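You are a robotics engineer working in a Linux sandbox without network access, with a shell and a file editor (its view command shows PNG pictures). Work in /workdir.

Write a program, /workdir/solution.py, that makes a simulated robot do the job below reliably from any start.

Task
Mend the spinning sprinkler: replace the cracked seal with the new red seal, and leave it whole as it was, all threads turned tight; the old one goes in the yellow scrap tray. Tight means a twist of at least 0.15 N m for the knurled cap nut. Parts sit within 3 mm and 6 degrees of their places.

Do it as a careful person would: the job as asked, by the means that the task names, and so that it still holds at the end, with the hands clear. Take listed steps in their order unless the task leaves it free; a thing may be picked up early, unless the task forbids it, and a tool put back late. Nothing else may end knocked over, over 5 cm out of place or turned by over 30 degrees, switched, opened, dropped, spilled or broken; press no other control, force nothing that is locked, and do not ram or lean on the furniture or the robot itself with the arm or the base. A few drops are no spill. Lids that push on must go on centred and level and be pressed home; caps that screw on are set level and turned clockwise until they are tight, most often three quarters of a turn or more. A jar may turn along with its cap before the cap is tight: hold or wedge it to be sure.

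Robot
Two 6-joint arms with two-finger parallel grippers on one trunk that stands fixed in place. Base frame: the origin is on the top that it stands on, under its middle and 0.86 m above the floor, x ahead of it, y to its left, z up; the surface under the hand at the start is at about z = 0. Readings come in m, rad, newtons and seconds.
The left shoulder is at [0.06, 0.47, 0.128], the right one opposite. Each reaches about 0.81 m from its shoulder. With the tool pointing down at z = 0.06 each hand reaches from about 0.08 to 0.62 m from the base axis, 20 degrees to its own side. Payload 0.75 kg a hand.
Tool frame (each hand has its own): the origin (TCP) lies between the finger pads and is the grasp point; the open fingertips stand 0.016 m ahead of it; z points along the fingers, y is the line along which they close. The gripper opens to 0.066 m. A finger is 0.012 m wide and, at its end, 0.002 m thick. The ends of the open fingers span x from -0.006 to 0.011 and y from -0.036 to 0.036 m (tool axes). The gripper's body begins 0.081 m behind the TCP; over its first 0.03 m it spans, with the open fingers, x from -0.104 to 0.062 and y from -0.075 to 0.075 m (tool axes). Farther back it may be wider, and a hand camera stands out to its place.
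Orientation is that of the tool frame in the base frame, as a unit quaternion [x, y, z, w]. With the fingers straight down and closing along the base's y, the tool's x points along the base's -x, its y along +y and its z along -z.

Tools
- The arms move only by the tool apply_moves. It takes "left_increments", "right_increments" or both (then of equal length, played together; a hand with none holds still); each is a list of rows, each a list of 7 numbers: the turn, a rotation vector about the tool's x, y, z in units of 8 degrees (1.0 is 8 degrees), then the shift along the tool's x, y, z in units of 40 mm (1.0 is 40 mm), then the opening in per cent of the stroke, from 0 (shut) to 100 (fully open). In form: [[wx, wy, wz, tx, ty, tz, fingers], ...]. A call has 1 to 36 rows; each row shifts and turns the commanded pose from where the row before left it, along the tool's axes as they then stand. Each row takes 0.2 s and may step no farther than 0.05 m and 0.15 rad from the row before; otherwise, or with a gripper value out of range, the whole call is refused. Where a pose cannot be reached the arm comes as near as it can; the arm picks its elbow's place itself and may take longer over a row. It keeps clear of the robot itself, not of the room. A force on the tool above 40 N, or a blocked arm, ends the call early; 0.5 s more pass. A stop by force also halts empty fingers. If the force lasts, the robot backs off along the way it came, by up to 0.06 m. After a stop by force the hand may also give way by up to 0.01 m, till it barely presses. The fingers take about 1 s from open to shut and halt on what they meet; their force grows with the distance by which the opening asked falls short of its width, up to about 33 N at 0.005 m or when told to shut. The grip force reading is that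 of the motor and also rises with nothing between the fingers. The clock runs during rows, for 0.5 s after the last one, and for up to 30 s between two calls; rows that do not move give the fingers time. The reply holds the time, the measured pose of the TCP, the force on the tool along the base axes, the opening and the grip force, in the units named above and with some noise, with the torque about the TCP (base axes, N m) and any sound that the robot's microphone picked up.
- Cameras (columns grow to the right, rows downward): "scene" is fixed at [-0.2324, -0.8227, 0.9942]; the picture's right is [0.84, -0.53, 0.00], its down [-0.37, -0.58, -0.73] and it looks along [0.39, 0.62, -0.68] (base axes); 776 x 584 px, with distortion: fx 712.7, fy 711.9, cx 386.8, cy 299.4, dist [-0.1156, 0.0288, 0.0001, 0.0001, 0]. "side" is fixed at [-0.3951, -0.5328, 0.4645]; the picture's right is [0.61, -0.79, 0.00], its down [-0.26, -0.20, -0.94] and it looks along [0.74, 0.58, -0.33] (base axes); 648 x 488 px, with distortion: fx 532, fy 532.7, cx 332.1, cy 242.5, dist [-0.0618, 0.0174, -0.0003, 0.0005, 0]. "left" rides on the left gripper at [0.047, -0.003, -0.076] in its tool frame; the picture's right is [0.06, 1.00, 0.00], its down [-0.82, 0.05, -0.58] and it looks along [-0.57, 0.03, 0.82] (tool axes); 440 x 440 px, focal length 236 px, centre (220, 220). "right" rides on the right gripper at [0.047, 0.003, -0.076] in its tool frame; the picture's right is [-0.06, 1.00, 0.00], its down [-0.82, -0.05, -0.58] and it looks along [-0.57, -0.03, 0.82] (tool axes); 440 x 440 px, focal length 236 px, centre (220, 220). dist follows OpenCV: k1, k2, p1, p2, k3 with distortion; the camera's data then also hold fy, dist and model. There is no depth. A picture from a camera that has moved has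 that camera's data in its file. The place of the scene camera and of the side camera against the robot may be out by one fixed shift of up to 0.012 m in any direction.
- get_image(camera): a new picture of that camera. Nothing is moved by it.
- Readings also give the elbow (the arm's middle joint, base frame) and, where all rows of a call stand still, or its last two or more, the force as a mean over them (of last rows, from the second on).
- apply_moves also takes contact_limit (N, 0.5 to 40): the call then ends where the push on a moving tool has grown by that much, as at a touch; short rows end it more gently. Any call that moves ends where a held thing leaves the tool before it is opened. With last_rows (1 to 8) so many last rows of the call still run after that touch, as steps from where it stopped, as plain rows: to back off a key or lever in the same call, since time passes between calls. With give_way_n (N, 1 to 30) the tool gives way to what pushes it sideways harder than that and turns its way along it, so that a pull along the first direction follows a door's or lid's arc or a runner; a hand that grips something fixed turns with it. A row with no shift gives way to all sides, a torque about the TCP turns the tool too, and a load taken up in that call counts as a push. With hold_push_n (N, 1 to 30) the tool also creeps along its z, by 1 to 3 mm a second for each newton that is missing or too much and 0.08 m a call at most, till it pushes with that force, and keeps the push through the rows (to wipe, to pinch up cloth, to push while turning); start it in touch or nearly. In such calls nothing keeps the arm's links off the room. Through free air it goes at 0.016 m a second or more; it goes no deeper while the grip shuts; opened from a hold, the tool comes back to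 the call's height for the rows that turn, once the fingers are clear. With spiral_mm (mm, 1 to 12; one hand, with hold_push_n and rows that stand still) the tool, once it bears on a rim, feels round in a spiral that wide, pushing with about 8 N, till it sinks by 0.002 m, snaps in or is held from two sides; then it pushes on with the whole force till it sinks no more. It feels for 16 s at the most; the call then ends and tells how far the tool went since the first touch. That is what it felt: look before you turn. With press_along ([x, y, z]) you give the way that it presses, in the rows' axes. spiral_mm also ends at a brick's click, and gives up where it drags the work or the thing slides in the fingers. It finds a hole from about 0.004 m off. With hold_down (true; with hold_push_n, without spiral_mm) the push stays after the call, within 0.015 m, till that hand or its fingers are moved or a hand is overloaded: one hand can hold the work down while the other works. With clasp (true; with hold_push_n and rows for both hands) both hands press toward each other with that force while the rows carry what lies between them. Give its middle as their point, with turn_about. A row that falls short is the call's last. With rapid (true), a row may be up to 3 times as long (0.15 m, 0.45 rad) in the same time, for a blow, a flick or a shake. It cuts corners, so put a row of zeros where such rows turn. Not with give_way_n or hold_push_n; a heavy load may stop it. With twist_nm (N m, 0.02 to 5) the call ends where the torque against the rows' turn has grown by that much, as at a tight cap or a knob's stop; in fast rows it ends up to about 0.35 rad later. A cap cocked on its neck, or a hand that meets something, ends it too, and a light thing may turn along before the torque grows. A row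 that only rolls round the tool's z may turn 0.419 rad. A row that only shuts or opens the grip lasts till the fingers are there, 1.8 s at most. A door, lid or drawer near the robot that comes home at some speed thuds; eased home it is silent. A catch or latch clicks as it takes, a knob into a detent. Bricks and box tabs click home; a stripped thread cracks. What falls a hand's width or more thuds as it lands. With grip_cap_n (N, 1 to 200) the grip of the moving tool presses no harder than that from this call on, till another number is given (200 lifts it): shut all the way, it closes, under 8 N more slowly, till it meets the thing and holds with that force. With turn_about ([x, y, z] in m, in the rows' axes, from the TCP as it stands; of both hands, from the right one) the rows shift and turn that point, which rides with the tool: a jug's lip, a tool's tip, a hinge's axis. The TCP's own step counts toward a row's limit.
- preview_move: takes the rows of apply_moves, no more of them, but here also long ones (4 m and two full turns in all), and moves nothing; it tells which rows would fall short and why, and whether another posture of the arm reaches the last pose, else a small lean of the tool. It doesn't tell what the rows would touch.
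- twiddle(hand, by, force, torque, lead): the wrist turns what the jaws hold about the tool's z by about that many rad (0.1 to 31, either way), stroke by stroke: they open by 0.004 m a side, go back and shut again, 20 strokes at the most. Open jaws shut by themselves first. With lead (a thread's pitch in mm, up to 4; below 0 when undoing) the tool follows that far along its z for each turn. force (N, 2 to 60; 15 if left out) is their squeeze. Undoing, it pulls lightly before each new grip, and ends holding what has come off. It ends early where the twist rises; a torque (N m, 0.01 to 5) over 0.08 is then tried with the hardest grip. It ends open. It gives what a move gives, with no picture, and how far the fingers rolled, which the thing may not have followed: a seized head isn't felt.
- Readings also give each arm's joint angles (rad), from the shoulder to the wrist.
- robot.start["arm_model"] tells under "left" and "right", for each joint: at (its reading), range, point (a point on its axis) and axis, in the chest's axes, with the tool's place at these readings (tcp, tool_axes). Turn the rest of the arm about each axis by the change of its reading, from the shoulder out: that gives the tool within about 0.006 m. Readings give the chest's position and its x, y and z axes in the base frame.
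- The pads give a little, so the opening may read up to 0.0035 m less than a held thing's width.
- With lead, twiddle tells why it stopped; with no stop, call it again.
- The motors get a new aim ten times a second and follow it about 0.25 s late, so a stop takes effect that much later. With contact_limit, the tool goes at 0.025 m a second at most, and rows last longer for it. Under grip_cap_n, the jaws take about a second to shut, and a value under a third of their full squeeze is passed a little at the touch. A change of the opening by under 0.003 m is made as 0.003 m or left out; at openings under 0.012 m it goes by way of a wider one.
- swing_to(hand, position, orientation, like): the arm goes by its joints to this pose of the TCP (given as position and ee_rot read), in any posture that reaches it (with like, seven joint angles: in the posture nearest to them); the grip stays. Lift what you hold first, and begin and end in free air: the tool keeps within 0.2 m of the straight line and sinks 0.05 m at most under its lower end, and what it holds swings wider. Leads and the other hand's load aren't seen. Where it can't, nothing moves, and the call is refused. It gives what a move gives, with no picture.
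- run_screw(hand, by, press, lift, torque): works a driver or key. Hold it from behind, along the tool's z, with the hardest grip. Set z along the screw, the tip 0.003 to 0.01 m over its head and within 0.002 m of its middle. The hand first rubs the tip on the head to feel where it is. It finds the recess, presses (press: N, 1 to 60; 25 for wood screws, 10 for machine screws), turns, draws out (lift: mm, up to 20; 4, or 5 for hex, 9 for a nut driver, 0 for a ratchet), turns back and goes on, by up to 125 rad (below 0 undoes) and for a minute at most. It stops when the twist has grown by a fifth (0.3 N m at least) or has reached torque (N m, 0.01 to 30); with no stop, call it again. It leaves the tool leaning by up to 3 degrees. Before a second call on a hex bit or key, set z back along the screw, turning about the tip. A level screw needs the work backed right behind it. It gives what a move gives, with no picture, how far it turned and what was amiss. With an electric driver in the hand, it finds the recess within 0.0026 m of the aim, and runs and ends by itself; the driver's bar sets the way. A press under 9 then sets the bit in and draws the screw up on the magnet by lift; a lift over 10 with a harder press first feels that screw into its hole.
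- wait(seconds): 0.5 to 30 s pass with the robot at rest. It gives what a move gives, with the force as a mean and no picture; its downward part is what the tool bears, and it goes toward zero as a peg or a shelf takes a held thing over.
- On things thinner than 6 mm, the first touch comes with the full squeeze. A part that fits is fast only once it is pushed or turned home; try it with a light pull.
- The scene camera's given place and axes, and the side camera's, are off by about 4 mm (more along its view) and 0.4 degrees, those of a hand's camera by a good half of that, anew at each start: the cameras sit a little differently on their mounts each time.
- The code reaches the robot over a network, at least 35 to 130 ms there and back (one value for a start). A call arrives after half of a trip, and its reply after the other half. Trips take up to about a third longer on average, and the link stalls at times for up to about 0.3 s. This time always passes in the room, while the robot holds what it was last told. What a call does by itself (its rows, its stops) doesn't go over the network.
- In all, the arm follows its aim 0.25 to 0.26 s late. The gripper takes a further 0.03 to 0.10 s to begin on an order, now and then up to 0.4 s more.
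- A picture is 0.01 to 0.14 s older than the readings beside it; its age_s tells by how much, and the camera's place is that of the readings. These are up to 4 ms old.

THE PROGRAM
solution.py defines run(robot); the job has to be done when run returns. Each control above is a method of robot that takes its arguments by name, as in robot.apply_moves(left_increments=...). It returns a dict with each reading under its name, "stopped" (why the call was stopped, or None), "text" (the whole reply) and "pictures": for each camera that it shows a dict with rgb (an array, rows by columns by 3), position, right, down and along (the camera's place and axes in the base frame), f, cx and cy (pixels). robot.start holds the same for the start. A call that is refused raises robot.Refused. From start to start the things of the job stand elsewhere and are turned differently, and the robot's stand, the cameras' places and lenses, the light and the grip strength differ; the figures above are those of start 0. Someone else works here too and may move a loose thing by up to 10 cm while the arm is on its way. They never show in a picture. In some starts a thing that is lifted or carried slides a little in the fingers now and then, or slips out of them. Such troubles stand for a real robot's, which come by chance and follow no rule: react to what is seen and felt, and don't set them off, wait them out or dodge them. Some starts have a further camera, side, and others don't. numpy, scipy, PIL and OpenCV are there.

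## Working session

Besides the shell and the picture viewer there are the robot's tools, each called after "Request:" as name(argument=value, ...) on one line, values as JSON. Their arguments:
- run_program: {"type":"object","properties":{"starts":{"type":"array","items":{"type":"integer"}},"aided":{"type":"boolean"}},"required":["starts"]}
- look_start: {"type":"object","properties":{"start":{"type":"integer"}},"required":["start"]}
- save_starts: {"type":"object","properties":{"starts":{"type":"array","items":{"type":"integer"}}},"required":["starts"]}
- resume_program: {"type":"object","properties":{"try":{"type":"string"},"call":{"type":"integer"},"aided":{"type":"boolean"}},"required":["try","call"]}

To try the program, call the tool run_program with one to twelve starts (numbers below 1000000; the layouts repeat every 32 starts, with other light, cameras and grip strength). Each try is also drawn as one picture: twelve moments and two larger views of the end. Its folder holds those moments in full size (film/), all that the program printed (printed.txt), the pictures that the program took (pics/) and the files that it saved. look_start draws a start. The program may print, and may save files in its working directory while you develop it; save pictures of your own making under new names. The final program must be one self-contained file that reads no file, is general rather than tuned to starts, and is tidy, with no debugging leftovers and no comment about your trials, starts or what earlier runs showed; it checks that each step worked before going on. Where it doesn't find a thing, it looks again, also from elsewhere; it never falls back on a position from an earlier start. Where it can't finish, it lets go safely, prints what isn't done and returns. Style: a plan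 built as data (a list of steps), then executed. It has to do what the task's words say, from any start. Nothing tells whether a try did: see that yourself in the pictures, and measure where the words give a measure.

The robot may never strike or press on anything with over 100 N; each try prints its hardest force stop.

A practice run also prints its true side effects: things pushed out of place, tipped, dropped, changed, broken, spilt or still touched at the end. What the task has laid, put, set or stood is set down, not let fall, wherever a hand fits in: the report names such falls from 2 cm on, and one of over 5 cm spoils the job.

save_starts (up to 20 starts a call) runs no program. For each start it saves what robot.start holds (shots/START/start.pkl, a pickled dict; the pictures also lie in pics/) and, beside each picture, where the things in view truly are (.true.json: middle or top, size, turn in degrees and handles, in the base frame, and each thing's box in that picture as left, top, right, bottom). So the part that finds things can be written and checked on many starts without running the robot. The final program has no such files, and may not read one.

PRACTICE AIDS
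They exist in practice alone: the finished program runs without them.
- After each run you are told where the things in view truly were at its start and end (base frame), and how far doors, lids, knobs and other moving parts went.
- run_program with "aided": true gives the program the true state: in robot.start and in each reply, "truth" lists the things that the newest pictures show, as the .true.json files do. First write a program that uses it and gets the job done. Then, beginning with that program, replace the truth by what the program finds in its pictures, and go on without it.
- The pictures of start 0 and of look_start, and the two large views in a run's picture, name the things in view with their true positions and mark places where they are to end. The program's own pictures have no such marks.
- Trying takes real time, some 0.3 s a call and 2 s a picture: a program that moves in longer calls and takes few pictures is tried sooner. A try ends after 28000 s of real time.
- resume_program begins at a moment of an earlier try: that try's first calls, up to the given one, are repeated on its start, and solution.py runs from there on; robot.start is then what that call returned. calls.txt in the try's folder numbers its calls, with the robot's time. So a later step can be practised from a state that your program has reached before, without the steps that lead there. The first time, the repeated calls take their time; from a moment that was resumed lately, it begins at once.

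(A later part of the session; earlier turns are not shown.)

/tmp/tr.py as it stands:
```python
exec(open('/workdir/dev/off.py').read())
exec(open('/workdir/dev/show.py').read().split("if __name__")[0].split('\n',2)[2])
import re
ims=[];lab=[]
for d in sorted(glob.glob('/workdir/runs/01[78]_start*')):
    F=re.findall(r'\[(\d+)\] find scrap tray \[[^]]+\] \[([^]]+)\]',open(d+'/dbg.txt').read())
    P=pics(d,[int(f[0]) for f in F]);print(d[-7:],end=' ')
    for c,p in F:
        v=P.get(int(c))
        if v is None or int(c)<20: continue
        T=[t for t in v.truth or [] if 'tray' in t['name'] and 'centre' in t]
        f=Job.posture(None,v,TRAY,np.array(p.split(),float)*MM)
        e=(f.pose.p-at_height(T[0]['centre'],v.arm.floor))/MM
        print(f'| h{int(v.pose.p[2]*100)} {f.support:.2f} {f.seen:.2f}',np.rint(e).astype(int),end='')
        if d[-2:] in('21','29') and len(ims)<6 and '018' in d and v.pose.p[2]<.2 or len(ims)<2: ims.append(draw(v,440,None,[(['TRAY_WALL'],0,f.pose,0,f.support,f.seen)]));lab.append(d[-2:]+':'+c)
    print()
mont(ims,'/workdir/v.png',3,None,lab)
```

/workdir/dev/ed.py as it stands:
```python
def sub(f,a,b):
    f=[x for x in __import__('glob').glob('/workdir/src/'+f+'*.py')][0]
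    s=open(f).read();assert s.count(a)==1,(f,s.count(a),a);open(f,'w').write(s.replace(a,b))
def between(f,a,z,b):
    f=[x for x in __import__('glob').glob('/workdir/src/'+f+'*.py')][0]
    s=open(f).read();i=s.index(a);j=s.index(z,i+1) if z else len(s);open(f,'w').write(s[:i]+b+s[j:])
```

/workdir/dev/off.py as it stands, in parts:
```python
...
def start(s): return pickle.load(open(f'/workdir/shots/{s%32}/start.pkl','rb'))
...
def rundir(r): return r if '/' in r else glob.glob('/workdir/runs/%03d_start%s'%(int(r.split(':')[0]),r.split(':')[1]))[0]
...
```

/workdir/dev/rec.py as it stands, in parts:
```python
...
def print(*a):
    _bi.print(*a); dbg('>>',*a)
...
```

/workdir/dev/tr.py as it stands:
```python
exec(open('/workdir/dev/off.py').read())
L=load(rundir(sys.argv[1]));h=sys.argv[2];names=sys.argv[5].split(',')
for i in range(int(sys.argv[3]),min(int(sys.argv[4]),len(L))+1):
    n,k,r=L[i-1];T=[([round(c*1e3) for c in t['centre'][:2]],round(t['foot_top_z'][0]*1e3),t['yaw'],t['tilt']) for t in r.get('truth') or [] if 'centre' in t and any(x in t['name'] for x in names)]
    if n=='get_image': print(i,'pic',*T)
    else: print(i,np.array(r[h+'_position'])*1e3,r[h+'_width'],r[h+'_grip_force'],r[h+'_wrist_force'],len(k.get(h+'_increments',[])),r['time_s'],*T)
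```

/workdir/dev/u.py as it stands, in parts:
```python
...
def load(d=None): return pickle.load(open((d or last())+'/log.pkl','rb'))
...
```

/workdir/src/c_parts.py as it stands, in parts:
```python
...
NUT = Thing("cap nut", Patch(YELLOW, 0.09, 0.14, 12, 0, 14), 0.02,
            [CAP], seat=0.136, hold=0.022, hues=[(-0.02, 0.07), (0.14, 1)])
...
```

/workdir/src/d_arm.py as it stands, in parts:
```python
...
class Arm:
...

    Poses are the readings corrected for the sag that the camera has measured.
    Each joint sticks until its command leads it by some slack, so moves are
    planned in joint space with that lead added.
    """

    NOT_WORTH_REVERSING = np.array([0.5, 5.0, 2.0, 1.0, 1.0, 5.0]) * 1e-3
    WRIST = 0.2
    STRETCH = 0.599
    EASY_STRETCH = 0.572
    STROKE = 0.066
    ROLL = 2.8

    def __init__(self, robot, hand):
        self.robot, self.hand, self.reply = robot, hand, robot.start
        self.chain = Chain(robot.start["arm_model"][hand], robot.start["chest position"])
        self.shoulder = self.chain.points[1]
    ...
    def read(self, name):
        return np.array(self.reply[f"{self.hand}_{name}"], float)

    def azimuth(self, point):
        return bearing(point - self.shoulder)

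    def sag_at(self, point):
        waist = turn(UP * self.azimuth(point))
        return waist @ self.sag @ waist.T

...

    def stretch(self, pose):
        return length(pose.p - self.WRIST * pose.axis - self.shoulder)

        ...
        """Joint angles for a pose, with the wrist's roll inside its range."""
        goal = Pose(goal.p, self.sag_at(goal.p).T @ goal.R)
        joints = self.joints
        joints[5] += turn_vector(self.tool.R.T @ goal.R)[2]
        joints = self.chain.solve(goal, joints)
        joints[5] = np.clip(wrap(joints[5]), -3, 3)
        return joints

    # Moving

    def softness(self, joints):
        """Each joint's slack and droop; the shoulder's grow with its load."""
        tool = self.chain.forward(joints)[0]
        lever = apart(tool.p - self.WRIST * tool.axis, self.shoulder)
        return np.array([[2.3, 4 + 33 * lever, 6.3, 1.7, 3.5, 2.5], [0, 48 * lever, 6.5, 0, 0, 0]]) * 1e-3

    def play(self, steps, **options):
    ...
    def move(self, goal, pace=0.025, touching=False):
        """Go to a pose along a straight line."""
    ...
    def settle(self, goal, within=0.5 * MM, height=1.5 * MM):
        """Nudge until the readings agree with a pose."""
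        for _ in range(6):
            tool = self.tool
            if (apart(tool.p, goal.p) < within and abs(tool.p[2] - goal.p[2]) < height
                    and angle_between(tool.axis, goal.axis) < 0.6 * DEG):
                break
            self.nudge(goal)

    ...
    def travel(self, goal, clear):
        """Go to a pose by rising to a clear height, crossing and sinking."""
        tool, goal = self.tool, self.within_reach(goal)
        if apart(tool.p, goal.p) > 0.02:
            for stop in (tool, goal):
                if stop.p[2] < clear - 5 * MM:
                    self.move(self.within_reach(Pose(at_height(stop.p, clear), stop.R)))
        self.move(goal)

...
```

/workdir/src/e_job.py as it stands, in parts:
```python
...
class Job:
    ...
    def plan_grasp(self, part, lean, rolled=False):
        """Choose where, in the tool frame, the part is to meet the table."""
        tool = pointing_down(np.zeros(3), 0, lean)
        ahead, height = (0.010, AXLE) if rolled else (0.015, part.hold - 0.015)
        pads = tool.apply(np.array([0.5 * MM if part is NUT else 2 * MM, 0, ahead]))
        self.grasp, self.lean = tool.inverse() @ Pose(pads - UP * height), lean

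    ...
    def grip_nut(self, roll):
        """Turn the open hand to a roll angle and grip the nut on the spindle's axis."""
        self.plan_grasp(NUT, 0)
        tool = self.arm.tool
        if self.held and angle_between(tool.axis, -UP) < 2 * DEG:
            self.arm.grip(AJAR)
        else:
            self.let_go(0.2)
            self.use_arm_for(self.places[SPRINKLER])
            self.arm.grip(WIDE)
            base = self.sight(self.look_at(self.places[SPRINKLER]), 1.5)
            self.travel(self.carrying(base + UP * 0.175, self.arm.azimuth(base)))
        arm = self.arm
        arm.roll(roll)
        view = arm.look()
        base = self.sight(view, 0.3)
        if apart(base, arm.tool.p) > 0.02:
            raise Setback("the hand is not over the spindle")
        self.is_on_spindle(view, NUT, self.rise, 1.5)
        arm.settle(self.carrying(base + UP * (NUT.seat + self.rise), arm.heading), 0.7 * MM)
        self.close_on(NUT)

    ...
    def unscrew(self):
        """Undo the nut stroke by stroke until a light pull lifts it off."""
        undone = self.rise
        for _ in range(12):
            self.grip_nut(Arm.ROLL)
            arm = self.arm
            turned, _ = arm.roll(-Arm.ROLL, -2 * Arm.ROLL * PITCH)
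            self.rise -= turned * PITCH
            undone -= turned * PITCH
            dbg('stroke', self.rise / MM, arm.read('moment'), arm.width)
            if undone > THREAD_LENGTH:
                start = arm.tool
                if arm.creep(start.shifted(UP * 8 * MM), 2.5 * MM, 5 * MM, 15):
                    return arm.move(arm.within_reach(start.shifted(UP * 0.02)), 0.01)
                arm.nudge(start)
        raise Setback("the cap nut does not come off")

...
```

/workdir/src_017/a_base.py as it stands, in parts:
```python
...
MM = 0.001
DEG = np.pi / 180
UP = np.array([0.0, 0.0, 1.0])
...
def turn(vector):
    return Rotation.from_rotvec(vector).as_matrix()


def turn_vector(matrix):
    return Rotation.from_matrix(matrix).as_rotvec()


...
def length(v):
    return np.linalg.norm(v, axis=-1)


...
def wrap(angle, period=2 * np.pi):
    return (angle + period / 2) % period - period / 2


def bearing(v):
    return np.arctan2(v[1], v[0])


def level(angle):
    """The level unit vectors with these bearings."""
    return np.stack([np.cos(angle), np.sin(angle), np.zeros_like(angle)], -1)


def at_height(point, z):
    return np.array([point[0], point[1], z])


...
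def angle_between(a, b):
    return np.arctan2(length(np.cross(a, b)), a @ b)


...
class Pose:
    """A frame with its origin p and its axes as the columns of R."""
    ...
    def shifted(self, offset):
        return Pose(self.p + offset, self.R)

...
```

View /workdir/v.png

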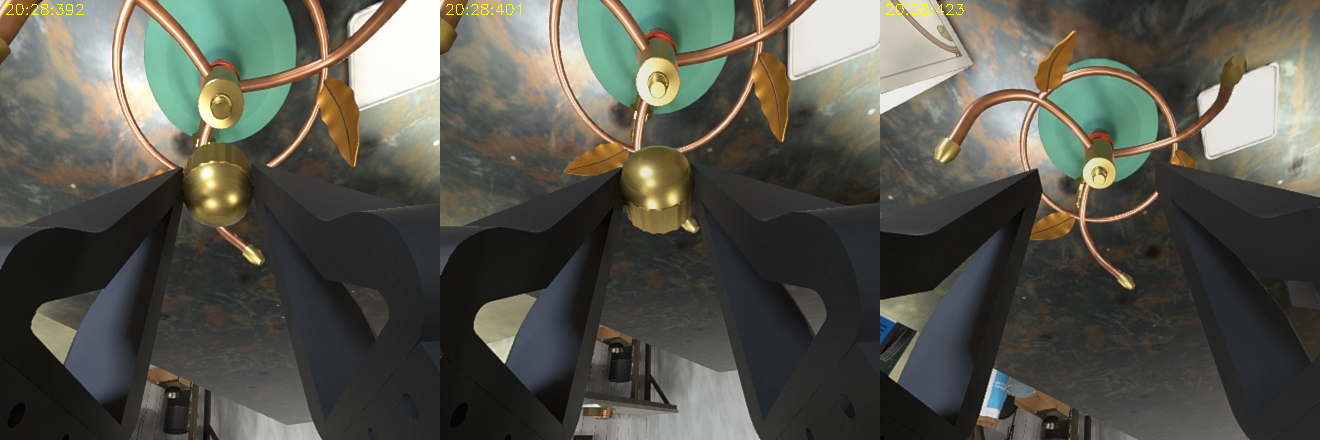

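```bash
cd /workdir && cat dev/off.py; cat > /tmp/a.py <<'E'
exec(open('/workdir/dev/off.py').read())
L=load(rundir('20:28'))
sh=np.array([.06,-.47,.128])
for i in list(range(20,40))+list(range(388,404))+list(range(424,441)):
    n,k,r=L[i-1]
    if n!='apply_moves': continue
    p=np.array(r['right_position']);R=Rotation.from_quat(r['right_ee_rot']).as_matrix()
    print(i,p*1e3,round(np.linalg.norm(p-.2*R[:,2]-sh),4),r['right_joint angles'],round(np.linalg.norm(r['right_wrist_force'])), (r['stopped'] or '')[:20])
print(L[392][2]['text']);print(L[393][2]['text']);print(np.round(L[393][1]['right_increments'],3))
import glob,json
for s in range(32):
    for f in glob.glob(f'shots/{s}/**/*scene.true.json',recursive=True)[:1]:
        t=json.load(open(f)); t=t if isinstance(t,list) else t['things']
        c=[x for x in t if 'foot' in x['name']][0]['centre']
        print(s,round(np.hypot(c[0]-.06,abs(c[1])-.47),3),end='; ')
E
python3 /tmp/a.py
```

```text
import sys;sys.path.insert(0,'/workdir/dev')
from u import *
exec(''.join(open(f).read() for f in sorted(glob.glob('/workdir/src/*.py'))))
np.set_printoptions(suppress=True,linewidth=170,precision=2)
def dbg(*a): pass
_c=open('/workdir/dev/cal.py').read();exec(_c[_c.index('def overlay'):_c.index('def run3')]);exec(_c[_c.index('def sdist'):])
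def start(s): return pickle.load(open(f'/workdir/shots/{s%32}/start.pkl','rb'))
def arms(s): R=type('R',(),dict(start=start(s)));return {h:Arm(R,h) for h in ('left','right')}
def rundir(r): return r if '/' in r else glob.glob('/workdir/runs/%03d_start%s'%(int(r.split(':')[0]),r.split(':')[1]))[0]
def pics(r,only=None):
    d=rundir(r);A=arms(int(d.split('start')[1]));L=load(d);out={}
    for x in shots(L):
        if only is not None and x['i'] not in only or x['cam'] not in A: continue
        a=A[x['cam']];a.reply=x['r'];e=L[x['i']-1][2];a.__dict__.update(e['state']);v=a.view(x['pic']);v.rgb=x['pic']['rgb'];v.arm=copy(a);v.truth=x['truth'];v.pic=x['pic']
        v.fits=[(n,v.pose@Pose(*p[0]),v.pose@Pose(*p[1]),c,su,se) for n,p,c,su,se in e.get('fits',[])];out[x['i']]=v
    return out
20 [321.1  -4.4 191.6] 0.6058 [1.063, 0.902, 0.0, 0.246, -0.012, 2.054, 0.002] 7 
21 [321.4  -3.3 172.9] 0.6057 [1.063, 0.92, 0.0, 0.278, -0.009, 2.04, 2.791] 4 
23 [324.3  -3.8 173.1] 0.5929 [1.058, 0.742, 0.0, 0.614, -0.007, 1.805, 2.801] 29 
24 [326.3  -4.2 154.5] 0.5916 [1.056, 0.764, 0.0, 0.635, -0.009, 1.789, 2.782] 22 
25 [325.8  -2.4 155.7] 0.5928 [1.056, 0.773, 0.0, 0.614, -0.003, 1.799, 2.782] 15 
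26 [326.3  -2.5 155.7] 0.5929 [1.054, 0.775, 0.0, 0.614, -0.002, 1.799, 2.782] 13 
27 [326.1  -2.5 156.7] 0.593 [1.056, 0.775, 0.0, 0.611, -0.009, 1.801, 2.779] 13 
28 [325.8  -2.4 156.5] 0.5934 [1.058, 0.778, 0.0, 0.606, -0.009, 1.808, 2.779] 9 
29 [326.1  -2.2 157.6] 0.5947 [1.058, 0.789, 0.0, 0.581, -0.012, 1.824, -2.789] 5 
30 [326.3  -2.5 157.3] 0.5947 [1.058, 0.787, 0.0, 0.585, -0.016, 1.822, -2.793] 15 
31 [325.4  -2.3 153.9] 0.5941 [1.058, 0.789, 0.0, 0.593, -0.01, 1.817, 2.786] 17 
33 [327.5  -4.3 162.5] 0.5926 [1.052, 0.763, 0.0, 0.613, -0.005, 1.803, 2.791] 30 
34 [327.2  -3.  163.1] 0.5946 [1.051, 0.778, 0.0, 0.583, -0.002, 1.822, 2.786] 26 
35 [327.4  -3.4 162.5] 0.5944 [1.052, 0.777, 0.0, 0.586, -0.003, 1.82, 2.782] 4 
36 [325.1  -2.1 158.3] 0.5936 [1.058, 0.775, 0.0, 0.606, -0.007, 1.808, 2.782] 9 
37 [324.8  -1.8 158. ] 0.5934 [1.058, 0.777, 0.0, 0.602, -0.005, 1.808, 2.782] 9 
38 [326.1  -2.5 157.6] 0.5933 [1.056, 0.777, 0.0, 0.604, -0.005, 1.808, 2.78] 2 
39 [325.8  -3.  157.7] 0.5937 [1.056, 0.778, 0.0, 0.6, -0.007, 1.813, 2.78] 17 
389 [ 185.4 -290.1  235.1] 0.379 [0.85, -0.445, 0.0, 1.988, 0.124, 1.632, -1.389] 8 
390 [323.   -3.9 204.7] 0.6059 [1.059, 0.883, 0.0, 0.232, -0.007, 2.046, 0.0] 2 
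391 [331.6   9.7 227.2] 0.6042 [1.059, 0.935, 0.0, 0.044, -0.012, 2.035, -0.01] 18 
393 [328.2   4.2 198.4] 0.6057 [1.059, 0.941, 0.0, 0.14, -0.01, 2.047, -0.007] 19 stopped in row 4 (ri
394 [322.3  -8.9 166.7] 0.6057 [1.059, 0.956, 0.0, 0.23, -0.016, 2.091, -0.007] 31 stopped in row 2 (ri
395 [322.   -9.3 166.4] 0.6059 [1.059, 0.956, 0.0, 0.23, -0.016, 2.094, -0.007] 32 
396 [316.2 -19.4 147.7] 0.6057 [1.058, 0.998, 0.0, 0.23, -0.014, 2.159, -0.009] 39 stopped in row 3 (ri
397 [316.6 -18.7 150.4] 0.606 [1.058, 1.025, 0.0, 0.164, -0.014, 2.189, -0.009] 5 
398 [282.5 -78.4 257.6] 0.5923 [1.058, 0.586, 0.0, 0.62, -0.01, 2.166, -0.01] 26 
399 [319.4  -7.3 251.6] 0.591 [1.063, 0.581, 0.0, 0.641, -0.007, 1.749, 0.005] 27 
400 [329.7   7.2 221. ] 0.5899 [1.058, 0.635, 0.0, 0.654, -0.005, 1.681, -0.005] 20 
402 [323.1  -2.3 181. ] 0.5734 [1.061, 0.595, 0.0, 0.855, -0.009, 1.585, 0.005] 26 
424 [309.6 -27.5 207.9] 0.6058 [1.059, 0.867, 0.0, 0.26, -0.009, 2.168, -0.003] 2 
425 [317.5 -13.5 173.6] 0.6035 [1.059, 0.866, 0.0, 0.386, -0.007, 2.03, 0.002] 18 
426 [318.1 -13.2 172.8] 0.6034 [1.058, 0.862, 0.0, 0.393, -0.003, 2.023, -2.791] 5 
428 [323.9  -0.4 165.8] 0.5992 [1.063, 0.813, 0.0, 0.506, -0.01, 1.878, -2.8] 21 
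429 [324.5  -2.  167.4] 0.5969 [1.058, 0.787, 0.0, 0.55, -0.002, 1.848, -2.791] 29 
430 [324.   -3.2 166.4] 0.5963 [1.058, 0.789, 0.0, 0.55, -0.002, 1.854, -2.791] 18 
431 [324.6  -1.6 171.1] 0.5984 [1.061, 0.801, 0.0, 0.513, -0.012, 1.873, -2.789] 27 
432 [324.5  -0.8 168.5] 0.5987 [1.061, 0.808, 0.0, 0.508, -0.009, 1.873, -2.784] 9 
433 [323.2  -0.3 165.8] 0.5991 [1.061, 0.815, 0.0, 0.504, -0.003, 1.878, -2.784] 19 
434 [323.6  -0.2 163. ] 0.5983 [1.059, 0.812, 0.0, 0.522, -0.002, 1.866, -2.791] 12 
435 [323.6  -0.3 162.7] 0.5981 [1.059, 0.812, 0.0, 0.522, -0.002, 1.866, -2.791] 10 
436 [323.6  -0.3 162.5] 0.598 [1.059, 0.812, 0.0, 0.524, -0.002, 1.866, -2.791] 9 
437 [323.7   0.1 161.2] 0.5976 [1.059, 0.81, 0.0, 0.531, 0.0, 1.859, -2.791] 15 
438 [323.7   0.  161. ] 0.5975 [1.059, 0.81, 0.0, 0.531, 0.0, 1.859, -2.791] 14 
439 [323.6  -0.1 160.9] 0.5973 [1.059, 0.81, 0.0, 0.532, 0.0, 1.857, -2.791] 13 
440 [323.9  -0.3 161.1] 0.5978 [1.059, 0.812, 0.0, 0.527, -0.002, 1.861, -2.791] 10 
time_s: 569.7
left_position: [0.2703, 0.3946, 0.2973]
left_ee_rot: [0.173, 0.984, 0.014, 0.046]
left_wrist_force: [-0.4, -0.2, -0.8]
left_moment: [0.0, 0.0, 0.01]
left_width: 0.066
left_grip_force: 0.1
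left_joint angles: [0.386, -0.475, 0.0, 1.796, -0.047, 1.737, 0.026]
left_elbow: [-0.0179, 0.5019, 0.4218]
right_position: [0.3282, 0.0042, 0.1984]
right_ee_rot: [-0.506, 0.862, 0.0, 0.008]
right_wrist_force: [8.4, 14.5, 8.6]
right_moment: [0.29, -0.1, 0.03]
right_width: 0.0268
right_grip_force: 32.9
right_joint angles: [1.059, 0.941, 0.0, 0.14, -0.01, 2.047, -0.007]
right_elbow: [0.1961, -0.2281, 0.2571]
right joints allow a turn about the tool's z of: [2.967, -2.967]
chest position: [0.0001, -0.0002, 0.1279]
chest axes: [[1.0, 0.0, 0.0], [0.0, 1.0, 0.0], [0.0, 0.0, 1.0]]
stops so far: 1, the hardest at 40 N
stopped in row 4 (right hand): the force on the tool passed its limit at 40 N (the readings are from after the stop); the commanded pose is now the measured one
time_s: 571.2
left_position: [0.2703, 0.3947, 0.2973]
left_ee_rot: [0.173, 0.984, 0.014, 0.046]
left_wrist_force: [-0.7, -0.3, -0.2]
left_mean force: [0.18, 0.16, -0.01]
left_moment: [0.03, -0.03, 0.02]
left_width: 0.066
left_grip_force: 0.0
left_joint angles: [0.386, -0.475, 0.0, 1.796, -0.047, 1.737, 0.026]
left_elbow: [-0.0179, 0.5019, 0.4218]
right_position: [0.3223, -0.0089, 0.1667]
right_ee_rot: [-0.504, 0.861, -0.04, -0.055]
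right_wrist_force: [-14.3, -26.4, -5.5]
right_mean force: [-2.22, -3.93, 0.04]
right_moment: [0.27, -0.12, -0.04]
right_width: 0.0264
right_grip_force: 32.7
right_joint angles: [1.059, 0.956, 0.0, 0.23, -0.016, 2.091, -0.007]
right_elbow: [0.1969, -0.2259, 0.252]
right joints allow a turn about the tool's z of: [2.967, -2.967]
chest position: [0.0001, -0.0002, 0.1279]
chest axes: [[1.0, 0.0, 0.0], [0.0, 1.0, 0.0], [0.0, 0.0, 1.0]]
stops so far: 2, the hardest at 40 N
stopped in row 2 (right hand): the force on the tool passed its limit at 40 N (the readings are from after the stop); the commanded pose is now the measured one
[[0. 0. 0. 0. 0. 0. 0.]
 [0. 0. 0. 0. 0. 0. 0.]]
0 0.455; 1 0.439; 2 0.431; 3 0.466; 4 0.509; 5 0.446; 6 0.433; 7 0.445; 8 0.511; 9 0.51; 10 0.39; 11 0.452; 12 0.415; 13 0.429; 14 0.511; 15 0.447; 16 0.438; 17 0.473; 18 0.445; 19 0.502; 20 0.454; 21 0.445; 22 0.446; 23 0.443; 24 0.392; 25 0.443; 26 0.452; 27 0.42; 28 0.536; 29 0.514; 30 0.544; 31 0.429; 
```

```bash
cd /workdir && cat > /tmp/a.py <<'E'
exec(open('/workdir/dev/off.py').read())
L=load(rundir('20:28'))
for i in (392,401):
    r=L[i-1][2]; p=r['pictures']['right']; print({k:(np.round(v,4)) for k,v in p.items() if k!='rgb'}); print(r['text'][:300]); print(r['state'])
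    print([ (t['name'],t.get('centre'),t.get('tilt')) for t in r['truth']])
E
python3 /tmp/a.py; python3 dev/show.py 20:28:392,401 640 220,130,130
```

```text
{'position': array([ 0.3 , -0.04,  0.3 ]), 'right': array([-0.84,  0.54, -0.  ]), 'down': array([0.4 , 0.62, 0.67]), 'along': array([ 0.36,  0.57, -0.74]), 'f': np.float64(236.4), 'cx': np.float64(220.0), 'cy': np.float64(220.0), 'age_s': np.float64(0.023)}
taken
{'sag': array([[ 1.  , -0.  , -0.04],
       [ 0.  ,  1.  , -0.01],
       [ 0.04,  0.01,  1.  ]]), 'mount_error': array([-0.,  0.,  0.]), 'floor': np.float64(-0.0002134010042974476)}
[('sprinkler foot', [0.322, 0.005, 0.073], 0), ('red seal', [0.317, 0.004, 0.077], 0), ('sprinkler rotor', [0.309, 0.005, 0.125], 0), ('knurled cap nut', [0.326, 0.016, 0.196], 3), ('cracked seal', [0.149, -0.131, 0.011], 0), ('yellow scrap tray', None, None), ('spares dish', [0.168, 0.078, 0.004], 0), ('yellow scrap tray', [0.152, -0.132, 0.014], 0), ('sprinkler leaflet', [0.45, -0.346, 0.133], 0)]
{'position': array([ 0.3 , -0.04,  0.29]), 'right': array([-0.84,  0.54,  0.01]), 'down': array([0.38, 0.59, 0.71]), 'along': array([ 0.38,  0.6 , -0.71]), 'f': np.float64(236.4), 'cx': np.float64(220.0), 'cy': np.float64(220.0), 'age_s': np.float64(0.034)}
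taken
{'sag': array([[ 1.  ,  0.  ,  0.05],
       [ 0.  ,  1.  , -0.  ],
       [-0.05,  0.  ,  1.  ]]), 'mount_error': array([-0.,  0.,  0.]), 'floor': np.float64(0.02037221500488825)}
[('sprinkler foot', [0.322, 0.005, 0.073], 0), ('red seal', [0.317, 0.005, 0.077], 0), ('sprinkler rotor', [0.309, 0.005, 0.125], 0), ('knurled cap nut', [0.322, 0.012, 0.215], 81), ('cracked seal', [0.149, -0.131, 0.011], 0), ('yellow scrap tray', None, None), ('spares dish', [0.168, 0.078, 0.004], 0), ('yellow scrap tray', [0.152, -0.132, 0.014], 0), ('sprinkler leaflet', [0.45, -0.346, 0.133], 0)]
```

View /workdir/v.png

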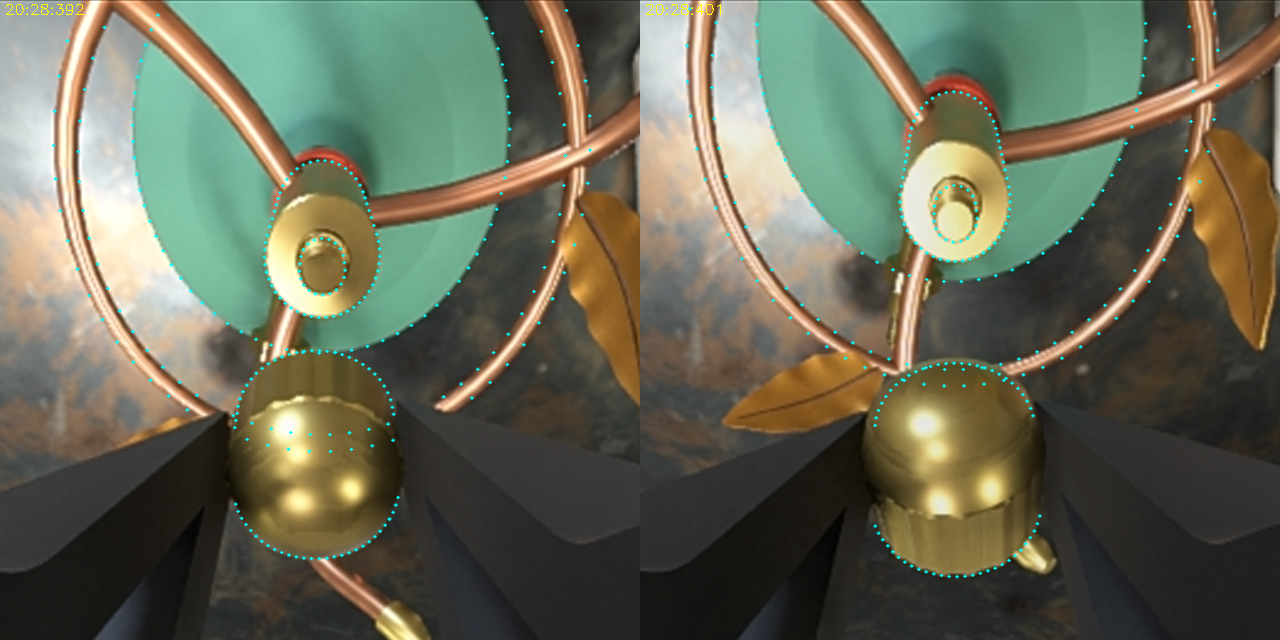

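```bash
cd /workdir && cat > /tmp/e.py <<'E'
exec(open('/workdir/dev/ed.py').read())
sub('d','STRETCH = 0.599','STRETCH = 0.593')
between('d','    def stretch(self, pose):','    # Moving','''    def as_read(self, pose):
        """What the readings are when the tool truly has this pose."""
        return Pose(pose.p, self.sag_at(pose.p).T @ pose.R)

    def stretch(self, pose):
        return length(pose.p - self.WRIST * self.as_read(pose).axis - self.shoulder)

    def reaches(self, pose):
        roll = bearing(pose.R[:, 1]) - np.pi / 2 - self.azimuth(pose.p - self.WRIST * pose.axis)
        return 0.2 < self.stretch(pose) < self.STRETCH and abs(wrap(roll)) < 165 * DEG

    def within_reach(self, pose):
        """The pose, leaned and at last drawn in so that the elbow stays bent."""
        outward = level(self.azimuth(pose.p))
        while self.stretch(pose) > self.STRETCH:
            if pose.axis @ outward < 0.42:
                pose = Pose(pose.p, turn(np.cross(outward, UP) * 0.2 * DEG) @ pose.R)
            else:
                pose = pose.shifted(-outward * MM)
        return pose

    def solve(self, goal):
        """Joint angles for a pose, with the wrist's roll inside its range."""
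        goal = self.as_read(self.within_reach(goal))
        joints = self.joints
        joints[5] += turn_vector(self.tool.R.T @ goal.R)[2]
        joints = self.chain.solve(goal, joints)
        joints[5] = np.clip(wrap(joints[5]), -3, 3)
        return joints

''')
sub('d','''        """Nudge until the readings agree with a pose."""
''','''        """Nudge until the readings agree with a pose."""
        goal = self.within_reach(goal)
''')
sub('d','''        tool, goal = self.tool, self.within_reach(goal)
''','''        tool = self.tool
''')
sub('d','self.move(self.within_reach(Pose(at_height(stop.p, clear), stop.R)))','self.move(Pose(at_height(stop.p, clear), stop.R))')
sub('e','arm.move(arm.within_reach(start.shifted(UP * 0.02)), 0.01)','arm.move(start.shifted(UP * 0.02), 0.01)')
sub('e','''        self.plan_grasp(NUT, 0)
        tool = self.arm.tool
        if self.held and angle_between(tool.axis, -UP) < 2 * DEG:
''','''        in_place = self.held and not self.lean
        self.plan_grasp(NUT, 0)
        if in_place:
''')
E
python3 /tmp/e.py; cat dev/ed.py; cat runs/020_start6/printed.txt | cut -c1-200;  grep -v "stops so far\|creep\|  candidate\|free" runs/020_start6/dbg.txt | grep -n "" | cut -c1-200 | sed -n '1,200p' | grep -v "stroke\|on spindle\|sight\|lined"
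```

```text
def sub(f,a,b):
    f=[x for x in __import__('glob').glob('/workdir/src/'+f+'*.py')][0]
    s=open(f).read();assert s.count(a)==1,(f,s.count(a),a);open(f,'w').write(s.replace(a,b))
def between(f,a,z,b):
    f=[x for x in __import__('glob').glob('/workdir/src/'+f+'*.py')][0]
    s=open(f).read();i=s.index(a);j=s.index(z,i+1) if z else len(s);open(f,'w').write(s[:i]+b+s[j:])
unscrew the cap nut and set it aside: the right arm was stopped: stopped in row 1 (right hand): the held thing left the tool; the commanded pose is now the measured one
put the cracked seal in the scrap tray: the right arm was stopped: stopped in row 16 (right hand): the held thing left the tool; the commanded pose is now the measured one
screw the cap nut tight: the fingers missed the cap nut
screw the cap nut tight: the cap nut is no longer where it was
screw the cap nut tight: the right arm was stopped: stopped in row 6 (right hand): the held thing left the tool; the commanded pose is now the measured one
UNDO 0.98:-0.31 0.95:-0.25 0.93:-0.24 0.90:-0.21 0.87:-0.27 0.85:-0.27 0.82:-0.15 0.79:-0.13 0.77:-0.18 0.75:-0.18 0.72:-0.11 0.69:-0.13 0.66:-0.07 0.64:-0.06 0.61:-0.05 0.59:-0.05 0.57:-0.05 0.53:-0.
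The sprinkler is mended.
1:[0] ===== find the things 0.0
2:[4] TRUE sprfoo 175 -53 0 -74 0 | redsea 228 131 4 -90 0 | sprrot 162 -56 84 -74 0 | capnut 170 -55 136 -74 0 | crasea 170 -55 70 -74 0 | scrtra 175 -267 0 -54 0 | sprlea 438 -153 0 -103 0 | spadis 
5:[10] find scrap tray [0.6] None None
6:[10] find scrap tray [0.61] [ 140.65 -259.27   -2.35] [-0.15 -0.12]
7:[10] find red seal [1.] [204.55 130.75  -0.26] [-0.02 -0.07]
8:[12] find scrap tray [0.91] [ 167.87 -265.58    0.8 ] [0.27 0.15]
9:[12] ===== unscrew the cap nut and set it aside 18.4
13:[23] grip cap nut 0.0264 33.3
15:[27] TRUE capnut 170 -55 137 -122 0 |
18:[34] grip cap nut 0.0264 32.6
20:[38] TRUE sprrot 161 -56 84 -74 0 | capnut 170 -55 138 -160 0 |
23:[42] grip cap nut 0.0264 32.8
25:[46] TRUE capnut 170 -55 140 160 0 |
28:[48] grip cap nut 0.027 32.8
30:[52] TRUE capnut 170 -55 141 121 0 |
33:[54] grip cap nut 0.027 33.0
35:[58] TRUE capnut 170 -55 142 81 0 |
38:[65] grip cap nut 0.027 33.5
40:[69] TRUE capnut 170 -55 144 38 0 |
43:[75] grip cap nut 0.0267 33.1
45:[82] TRUE capnut 214 -72 22 133 123 |
46:[82] held cap nut [ 2.31  1.41 22.97] [0. 0.] [0.27 0.79]
47:[82] parking rotor [ 0.32 -0.46  0.  ] [0.01 0.39 0.04 0.22 0.2  0.05 0.42]
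48:[82] parking cap nut [-0.02 -0.23  0.  ] [0.05 0.08 0.11 0.04 0.1  0.07 0.32 0.25]
49:[82] stance [-80.   0.] 0.036
50:[83] TEXT ['heard: thud', 'stopped in row 1 (right hand): the held thing left the tool; the commanded pose is now the measured one']
51:[83] >> unscrew the cap nut and set it aside: the right arm was stopped: stopped in row 1 (right hand): the held thing left the tool; the commanded pose is now the measured one
52:[83] ===== unscrew the cap nut and set it aside 133.4
53:[91] TRUE capnut 317 -129 -6 -130 148 | sprlea 442 -154 0 -103 0 |
56:[94] find cap nut [0.48] [259.69  36.88   2.62] [57.29  0.81]
57:[98] find cap nut [0.49] [140.99 -10.04  -0.41] [-57.28   1.31]
58:[102] find cap nut [0.45] None None
59:[105] find cap nut [0.85] [ 314.66 -130.88    4.58] [  4.5  -57.12]
60:[107] find cap nut [0.72] [ 312.33 -121.53    3.82] [0.02 0.04]
61:[107] ===== lift off the rotor and set it aside 180.9
64:[116] grip rotor 0.0251 32.8
65:[118] TRUE sprrot 162 -57 157 -74 0 | crasea 169 -55 70 -74 0 |
66:[118] held rotor [ 2.28 -0.   38.32] [0.37 0.15] [0.78 0.62]
67:[118] parking rotor [ 0.32 -0.46  0.  ] [0.01 0.39 0.04 0.22 0.2  0.05 0.42 0.2 ]
68:[118] stance [0. 0.] 0.036
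69:[133] TRUE sprrot 318 -453 0 -143 0 |
70:[133] find rotor [0.84] [ 321.51 -459.7     0.76] [-0.03 -0.11]
71:[133] ===== put the cracked seal in the scrap tray 221.1
74:[143] grip cracked seal 0.0264 33.3
75:[144] TEXT ['stopped in row 16 (right hand): the held thing left the tool; the commanded pose is now the measured one']
76:[144] >> put the cracked seal in the scrap tray: the right arm was stopped: stopped in row 16 (right hand): the held thing left the tool; the commanded pose is now the measured one
77:[144] ===== put the cracked seal in the scrap tray 241.2
78:[152] TRUE sprfoo 174 -55 0 -74 0 | crasea 169 -56 70 -57 0 |
83:[160] grip cracked seal 0.0264 32.7
84:[162] TRUE crasea 168 -57 161 -58 0 |
85:[162] held cracked seal [ 1.67  0.1  17.96] [-0. -0.] [0.64 0.7 ]
86:[162] stance [0. 0.] 0.076
87:[165] TRUE crasea 159 -298 217 -71 0 |
88:[165] held cracked seal [ 1.71  0.04 17.88] [-0. -0.] [0.89 0.7 ]
89:[165] find scrap tray [0.97] [ 169.57 -262.96    1.56] [ 0.18 -0.03]
90:[165] stance [0. 0.] 0.074
91:[167] TRUE crasea 160 -296 113 -70 1 |
92:[167] held cracked seal [ 1.64  0.06 18.1 ] [-0.  0.] [0.91 0.68]
93:[167] find scrap tray [0.93] [ 171.45 -265.24    3.85] [0.23 0.18]
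94:[167] stance [0. 0.] 0.072
95:[184] TRUE crasea 175 -268 4 -86 0 |
96:[184]   cracks 1.2408481 [ 173.86 -264.19    0.12]
97:[184] find cracked seal [0.92] [ 172.68 -264.19    2.91] [0.02 0.05]
98:[186] find scrap tray [0.9] [ 169.46 -262.43    1.24] [ 0.14 -0.04]
99:[186] ===== fit the red seal 299.8
100:[190] find red seal [1.] [221.64 131.37   1.61] [-0.01 -0.03]
101:[191] stance [ 0.  8. nan] 0.083
102:[194] find red seal [1.] [226.3  132.78   6.64] [-0.23 -0.11]
103:[196] find red seal [1.] [227.18 133.05   6.82] [-0.25 -0.13]
104:[206] grip red seal 0.0267 33.2
105:[208] TRUE redsea 230 132 35 -91 1 |
106:[208] held red seal [ 0.9  -0.01 19.53] [-7.97  0.  ] [0.79 0.68]
107:[212] TRUE redsea 165 -71 176 -135 2 |
108:[212] held red seal [ 1.41 -0.06 18.86] [-7.97  0.  ] [0.84 0.64]
111:[214] TRUE redsea 172 -55 167 -135 2 |
112:[214] held red seal [ 1.25 -0.11 18.8 ] [-7.97  0.  ] [0.84 0.64]
115:[216] TRUE redsea 171 -56 156 -136 2 |
116:[216] held red seal [ 1.1   0.02 18.86] [-7.97  0.  ] [0.88 0.64]
119:[233] TRUE redsea 169 -56 134 -136 2 |
120:[234]    rub [-0.12 -0.79] [-0.94 -0.94 -3.8 ]
121:[257] TRUE redsea 169 -57 70 -136 0 |
124:[257] ===== put the rotor back 381.7
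125:[261] find rotor [0.82] [ 321.35 -460.05    2.69] [0.07 0.13]
126:[262] stance [ 6.  0. nan] 0.038
127:[265] find rotor [0.88] [ 321.37 -459.49    0.63] [-0.03 -0.21]
128:[267] find rotor [0.84] [ 321.54 -460.11    0.53] [0.   0.04]
129:[276] grip rotor 0.0254 32.8
130:[278] TRUE sprrot 316 -454 25 -143 1 |
131:[278] held rotor [ 2.65 -0.06 38.67] [0.33 0.15] [0.84 0.63]
132:[282] TRUE sprrot 168 -41 179 -65 1 |
133:[282] held rotor [ 2.62  0.16 40.2 ] [ 0.26 -0.14] [0.81 0.63]
136:[284] TRUE sprrot 160 -57 167 -75 0 |
137:[284] held rotor [ 2.65  0.17 40.24] [ 0.2  -0.19] [0.8  0.63]
140:[286] TRUE sprrot 160 -58 155 -75 1 |
141:[286] held rotor [ 2.62  0.12 40.22] [ 0.24 -0.14] [0.8  0.63]
144:[319] TRUE sprrot 161 -57 84 -74 0 |
147:[319] ===== turn the rotor as it was 458.4
149:[322] rotor miss 0.5000000000000071
150:[322] ===== screw the cap nut tight 461.7
151:[325] find cap nut [0.8] [ 313.03 -121.05    3.61] [0.05 0.03]
152:[326] stance [-80.   0.  nan] -0.011
153:[326] stance [118.  40.  40.] -0.006
154:[329] TRUE sprlea 449 -156 0 -104 0 |
155:[329] find cap nut [0.56] [ 316.86 -127.25    6.33] [ 56.21 -11.11]
156:[329] stance [-64.35 -25.    40.  ] -0.008
157:[329] stance [25.65 40.   40.  ] -0.007
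158:[331] TRUE sprlea 453 -159 0 -104 0 |
159:[331] find cap nut [0.58] [ 322.61 -121.48   -3.  ] [-48.73 -30.14]
160:[331] stance [-21.28  40.   -25.  ] -0.037
161:[331] stance [-201.28   40.     40.  ] -0.008
162:[341] grip cap nut 0.0 25.6
163:[341] >> screw the cap nut tight: the fingers missed the cap nut
164:[341] ===== screw the cap nut tight 501.4
165:[345] TEXT ['right hand out of reach, approached as far as the arm can: row 9 (row 9: joint 5 at its end (1 is at the shoulder); short by 0.005 m and 0.0 rad)']
166:[347] TEXT ['right hand out of reach, approached as far as the arm can: row 3 (row 3: joint 5 at its end (1 is at the shoulder); short by 0.013 m and 0.0 rad)']
167:[349] TRUE capnut 321 -170 0 168 89 | sprlea 487 -159 0 -104 0 |
170:[352] find cap nut [0.93] [ 317.28 -171.54    3.72] [11.48 56.13]
171:[354] find cap nut [0.88] [ 320.91 -172.26   -0.39] [ 8.65 56.64]
172:[355] stance [212.53  40.   -25.  ] -0.013
173:[355] stance [32.53 40.   40.  ] -0.005
174:[358] find cap nut [0.89] [ 321.26 -181.15    3.09] [16.17 54.97]
175:[358] stance [205.71  40.   -25.  ] -0.007
176:[358] stance [205.71   0.     0.  ] -0.006
177:[361] find cap nut [0.78] [ 320.71 -171.81    3.9 ] [13.09 55.78]
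178:[361] stance [207.94  40.   -25.  ] -0.014
179:[361] stance [297.94   0.     0.  ] -0.007
180:[370] grip cap nut 0.0254 32.8
181:[371] parking rotor [-0.03 -0.23  0.  ] [0.   0.05 0.04 0.05 0.03 0.   0.22 0.07]
182:[371] parking cap nut [ 0.31 -0.45  0.  ] [0.04 0.41 0.11 0.2  0.26 0.11 0.17 0.24]
183:[371] stance [-30.   0.] 0.036
184:[388] TRUE capnut 309 -450 0 157 89 |
185:[388] find cap nut [1.] [ 308.25 -453.93    1.62] [24.04 52.01]
186:[389] stance [ 61.46 -25.    40.  ] -0.005
187:[389] stance [331.46   0.     0.  ] 0.037
188:[392] find cap nut [0.86] [ 306.45 -453.91    3.68] [25.71 51.2 ]
189:[392] stance [ 59.58 -25.    40.  ] -0.005
190:[392] stance [329.58   0.     0.  ] 0.035
191:[394] find cap nut [0.81] [ 305.84 -454.62    2.26] [26.49 50.8 ]
192:[394] stance [238.86  40.   -25.  ] -0.006
193:[394] stance [148.86  40.    40.  ] 0.036
194:[403] grip cap nut 0.0254 33.1
195:[404] parking rotor [-0.03 -0.23  0.  ] [0.   0.05 0.04 0.05 0.03 0.   0.26 0.07]
196:[404] parking cap nut [ 0.31 -0.45  0.  ] [0.04 0.41 0.11 0.2  0.26 0.11 0.17 0.24]
197:[404] stance [112.  40.] 0.037
198:[421] TRUE capnut 308 -448 0 121 89 |
199:[421] find cap nut [0.93] [ 305.99 -450.02    1.22] [50.56 26.95]
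200:[422] stance [203.39  40.   -25.  ] 0.012
```

```bash
cd /workdir && grep -v "stops so far\|creep\|  candidate\|free" runs/020_start6/dbg.txt | grep -n "" | cut -c1-200 | sed -n '200,260p' | grep -v "stroke\|on spindle\|sight\|lined"; grep "^\[7[5-9]\]\|^\[8[0-2]\]" runs/020_start6/dbg.txt | cut -c1-200; python3 dev/tr.py 20:6 right 74 84 nut; grep -v "stops so far\|creep\|  candidate\|free" runs/020_start27/dbg.txt | awk '/===== screw the cap/{f=1} f' | cut -c1-200 | head -30
```

```text
200:[422] stance [203.39  40.   -25.  ] 0.012
201:[425] find cap nut [0.88] [ 305.94 -449.81   -0.76] [49.57 28.73]
202:[425] stance [205.38  40.   -25.  ] 0.006
203:[427] find cap nut [0.79] [ 305.36 -448.47   -1.35] [50.03 27.93]
204:[427] stance [204.13  40.   -25.  ] 0.007
205:[436] grip cap nut 0.027 32.7
206:[437] parking rotor [-0.03 -0.23  0.  ] [0.   0.05 0.04 0.05 0.03 0.   0.26 0.07]
207:[437] parking cap nut [ 0.31 -0.45  0.  ] [0.04 0.41 0.11 0.2  0.26 0.11 0.17 0.24]
208:[437] stance [-26. -25.] 0.035
209:[455] TRUE capnut 314 -450 0 -107 0 | sprlea 487 -159 0 -103 0 |
210:[455] find cap nut [0.96] [ 316.29 -449.48    0.55] [-0.08  0.02]
211:[456] stance [-38.   0.  nan] 0.036
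212:[459] find cap nut [0.88] [ 313.77 -448.6     4.1 ] [-0.17  0.03]
213:[461] TRUE capnut 295 -545 0 -107 0 |
214:[461] find cap nut [0.45] None None
215:[461] >> screw the cap nut tight: the cap nut is no longer where it was
216:[461] ===== screw the cap nut tight 701.1
217:[468] find cap nut [1.] [ 291.58 -541.62    4.82] [-0.07 -0.05]
218:[470] find cap nut [0.92] [ 296.9  -545.69    2.5 ] [-0.04 -0.03]
219:[471] stance [22.  0. nan] 0.02
220:[474] find cap nut [1.] [ 295.42 -545.29    4.81] [-0.14 -0.12]
221:[476] find cap nut [0.98] [ 294.35 -545.54    3.65] [-0.1   0.01]
222:[485] grip cap nut 0.0264 33.1
223:[486] TEXT ['stopped in row 6 (right hand): the held thing left the tool; the commanded pose is now the measured one']
224:[486] >> screw the cap nut tight: the right arm was stopped: stopped in row 6 (right hand): the held thing left the tool; the commanded pose is now the measured one
225:[486] ===== screw the cap nut tight 733.3
226:[494] TRUE capnut 293 -545 0 -104 0 |
229:[497] find cap nut [0.96] [ 294.93 -545.8     2.52] [-0.04 -0.04]
230:[498] stance [22.  0. nan] 0.018
231:[501] find cap nut [0.98] [ 293.04 -545.03    4.57] [-0.17 -0.1 ]
232:[503] find cap nut [0.97] [ 292.51 -545.76    3.66] [-0.08 -0.02]
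233:[512] grip cap nut 0.026 33.1
234:[514] TRUE capnut 292 -545 29 -104 1 |
235:[514] held cap nut [-0.08 -0.3  22.35] [0. 0.] [0.82 0.73]
236:[518] TRUE capnut 175 -39 182 -33 0 |
237:[518] held cap nut [-0.14 -0.02 22.68] [0. 0.] [0.89 0.73]
240:[520] TRUE capnut 168 -54 166 -33 0 |
241:[520] held cap nut [-0.33 -0.01 22.81] [0. 0.] [0.68 0.75]
244:[522] TRUE capnut 169 -56 155 -33 0 |
245:[522] held cap nut [-0.41 -0.19 22.72] [0. 0.] [0.56 0.72]
248:[533] nut rests 145.28500132545162
249:[534] TRUE redsea 169 -56 70 -136 0 | capnut 169 -56 145 -31 0 |
250:[541] TRUE sprrot 161 -56 84 -74 0 | capnut 169 -56 144 -116 0 |
253:[543] grip cap nut 0.0264 33.3
255:[547] TRUE sprfoo 174 -54 0 -74 0 | capnut 169 -56 143 -79 0 |
258:[552] grip cap nut 0.0264 33.6
260:[556] TRUE capnut 169 -56 141 -42 0 |
[75] grip cap nut 0.0267 33.1
[76] stroke 9.99534431121147 [-0.23  0.11 -0.01] 0.026
[77]    creep [-0.1 -0.2 -1.4] 168.7 [-3.3 -9.9 -2.3] [ 0.34 -0.02 -0.06]
[78]    creep [ 0.  -0.1 -2.2] 169.9 [ -2.6 -10.4  -6. ] [ 0.29  0.03 -0.01]
[79]    creep [ 0.3 -1.1 -0.6] 173.5 [ -3.6 -11.   -5.7] [ 0.22 -0.08 -0.01]
[80]    creep [ 0.3 -0.8 -0.3] 175.8 [ -1.9 -11.2  -5.6] [ 0.29 -0.12  0.  ]
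[82] TRUE capnut 214 -72 22 133 123 |
[82] free [ 1.93 -0.07 23.91] [ 2.17 -0.13] [0.26 0.76]
[82] held cap nut [ 2.31  1.41 22.97] [0. 0.] [0.27 0.79]
[82] parking rotor [ 0.32 -0.46  0.  ] [0.01 0.39 0.04 0.22 0.2  0.05 0.42]
[82] parking cap nut [-0.02 -0.23  0.  ] [0.05 0.08 0.11 0.04 0.1  0.07 0.32 0.25]
[82] stance [-80.   0.] 0.036
74 [166.9 -50.7 167.2] 0.0381 0.0 [-1.7, -12.8, -3.0] 4 120.2 ([170, -55], 144, 38.0, 0)
75 [165.1 -50.1 167.2] 0.0267 33.1 [-1.9, -9.0, -0.3] 2 121.4 ([170, -55], 143, 36.0, 0)
76 [166.5 -49.8 168.1] 0.026 32.8 [-0.9, -5.1, 0.2] 16 125.2 ([170, -55], 144, -11.0, 0)
77 [166.4 -50.  168.7] 0.026 32.7 [-3.3, -9.9, -2.3] 2 126.1 ([170, -55], 145, -11.0, 0)
78 [166.5 -49.9 169.9] 0.026 32.8 [-2.6, -10.4, -6.0] 2 127.1 ([170, -55], 146, -11.0, 1)
79 [166.8 -50.9 173.5] 0.026 33.2 [-3.6, -11.0, -5.7] 3 128.2 ([170, -56], 150, -11.0, 1)
80 [166.8 -50.6 175.8] 0.026 32.9 [-1.9, -11.2, -5.6] 2 129.2 ([170, -56], 152, -11.0, 1)
81 [166.5 -50.6 186.5] 0.027 0.1 [0.4, 0.6, -6.1] 5 130.8 ([184, -59], 131, -6.0, 53)
82 pic ([214, -72], 22, 133.0, 123)
83 [166.6 -49.9 193.3] 0.0 25.1 [2.6, 7.2, 4.5] 3 133.4 ([317, -129], -6, -130.0, 148)
84 [166.6 -50.  193.2] 0.0 24.8 [0.6, 4.5, 3.1] 2 134.4 ([317, -129], -6, -130.0, 148)
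[306] ===== screw the cap nut tight 425.1
[309] find cap nut [0.48] [ 215.67 -228.12    0.69] [-52.22  23.59]
[310] stance [278.44  40.   -25.  ] -0.018
[310] stance [98.44 40.   40.  ] 0.031
[313] find cap nut [0.45] None None
[313] >> screw the cap nut tight: the cap nut is no longer where it was
[313] ===== screw the cap nut tight 439.1
[320] find cap nut [0.48] [ 130.51 -191.81    1.11] [ 55.76 -13.18]
[322] find cap nut [0.45] None None
[325] find cap nut [0.8] [ 59.03 225.92   5.88] [55.42 14.54]
[329] find cap nut [0.96] [ 55.75 237.73   0.6 ] [57.07 -5.07]
[330] stance [ 85.97 -25.    40.  ] 0.077
[332] find cap nut [0.83] [ 52.46 235.69   5.93] [56.76 -7.8 ]
[332] stance [ 84.01 -25.    40.  ] 0.082
[334] find cap nut [0.73] [ 52.8  235.02   4.58] [57.03 -5.55]
[334] stance [ 86.19 -25.    40.  ] 0.079
[343] grip cap nut 0.027 33.3
[344] parking rotor [0.24 0.21 0.  ] [0.11 0.15 0.1  0.06 0.04 0.27 0.05 0.33]
[344] parking cap nut [0.04 0.19 0.  ] [0.05 0.05 0.14 0.04 0.1  0.34 0.4  0.04]
[344] stance [-38.  40.] 0.088
[363] TRUE capnut 39 189 0 28 0 |
[363] find cap nut [0.96] [ 46.21 197.82   3.59] [ 0.   -0.11]
[364] stance [ 0.  8. nan] 0.036
[366] find cap nut [0.96] [ 45.88 198.95   2.48] [0.21 0.06]
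[368] find cap nut [0.94] [ 46.74 198.7    0.99] [0.04 0.12]
[379] grip cap nut 0.027 32.9
[381] TRUE capnut 39 192 26 28 1 | spadis 119 161 0 -72 0 |
[381] held cap nut [ 0.95  0.46 22.76] [-7.97  0.  ] [0.73 0.81]
[386] TRUE capnut 142 -72 183 51 0 |
[386] held cap nut [ 0.34  0.08 22.88] [-7.97  0.  ] [0.63 0.81]
```

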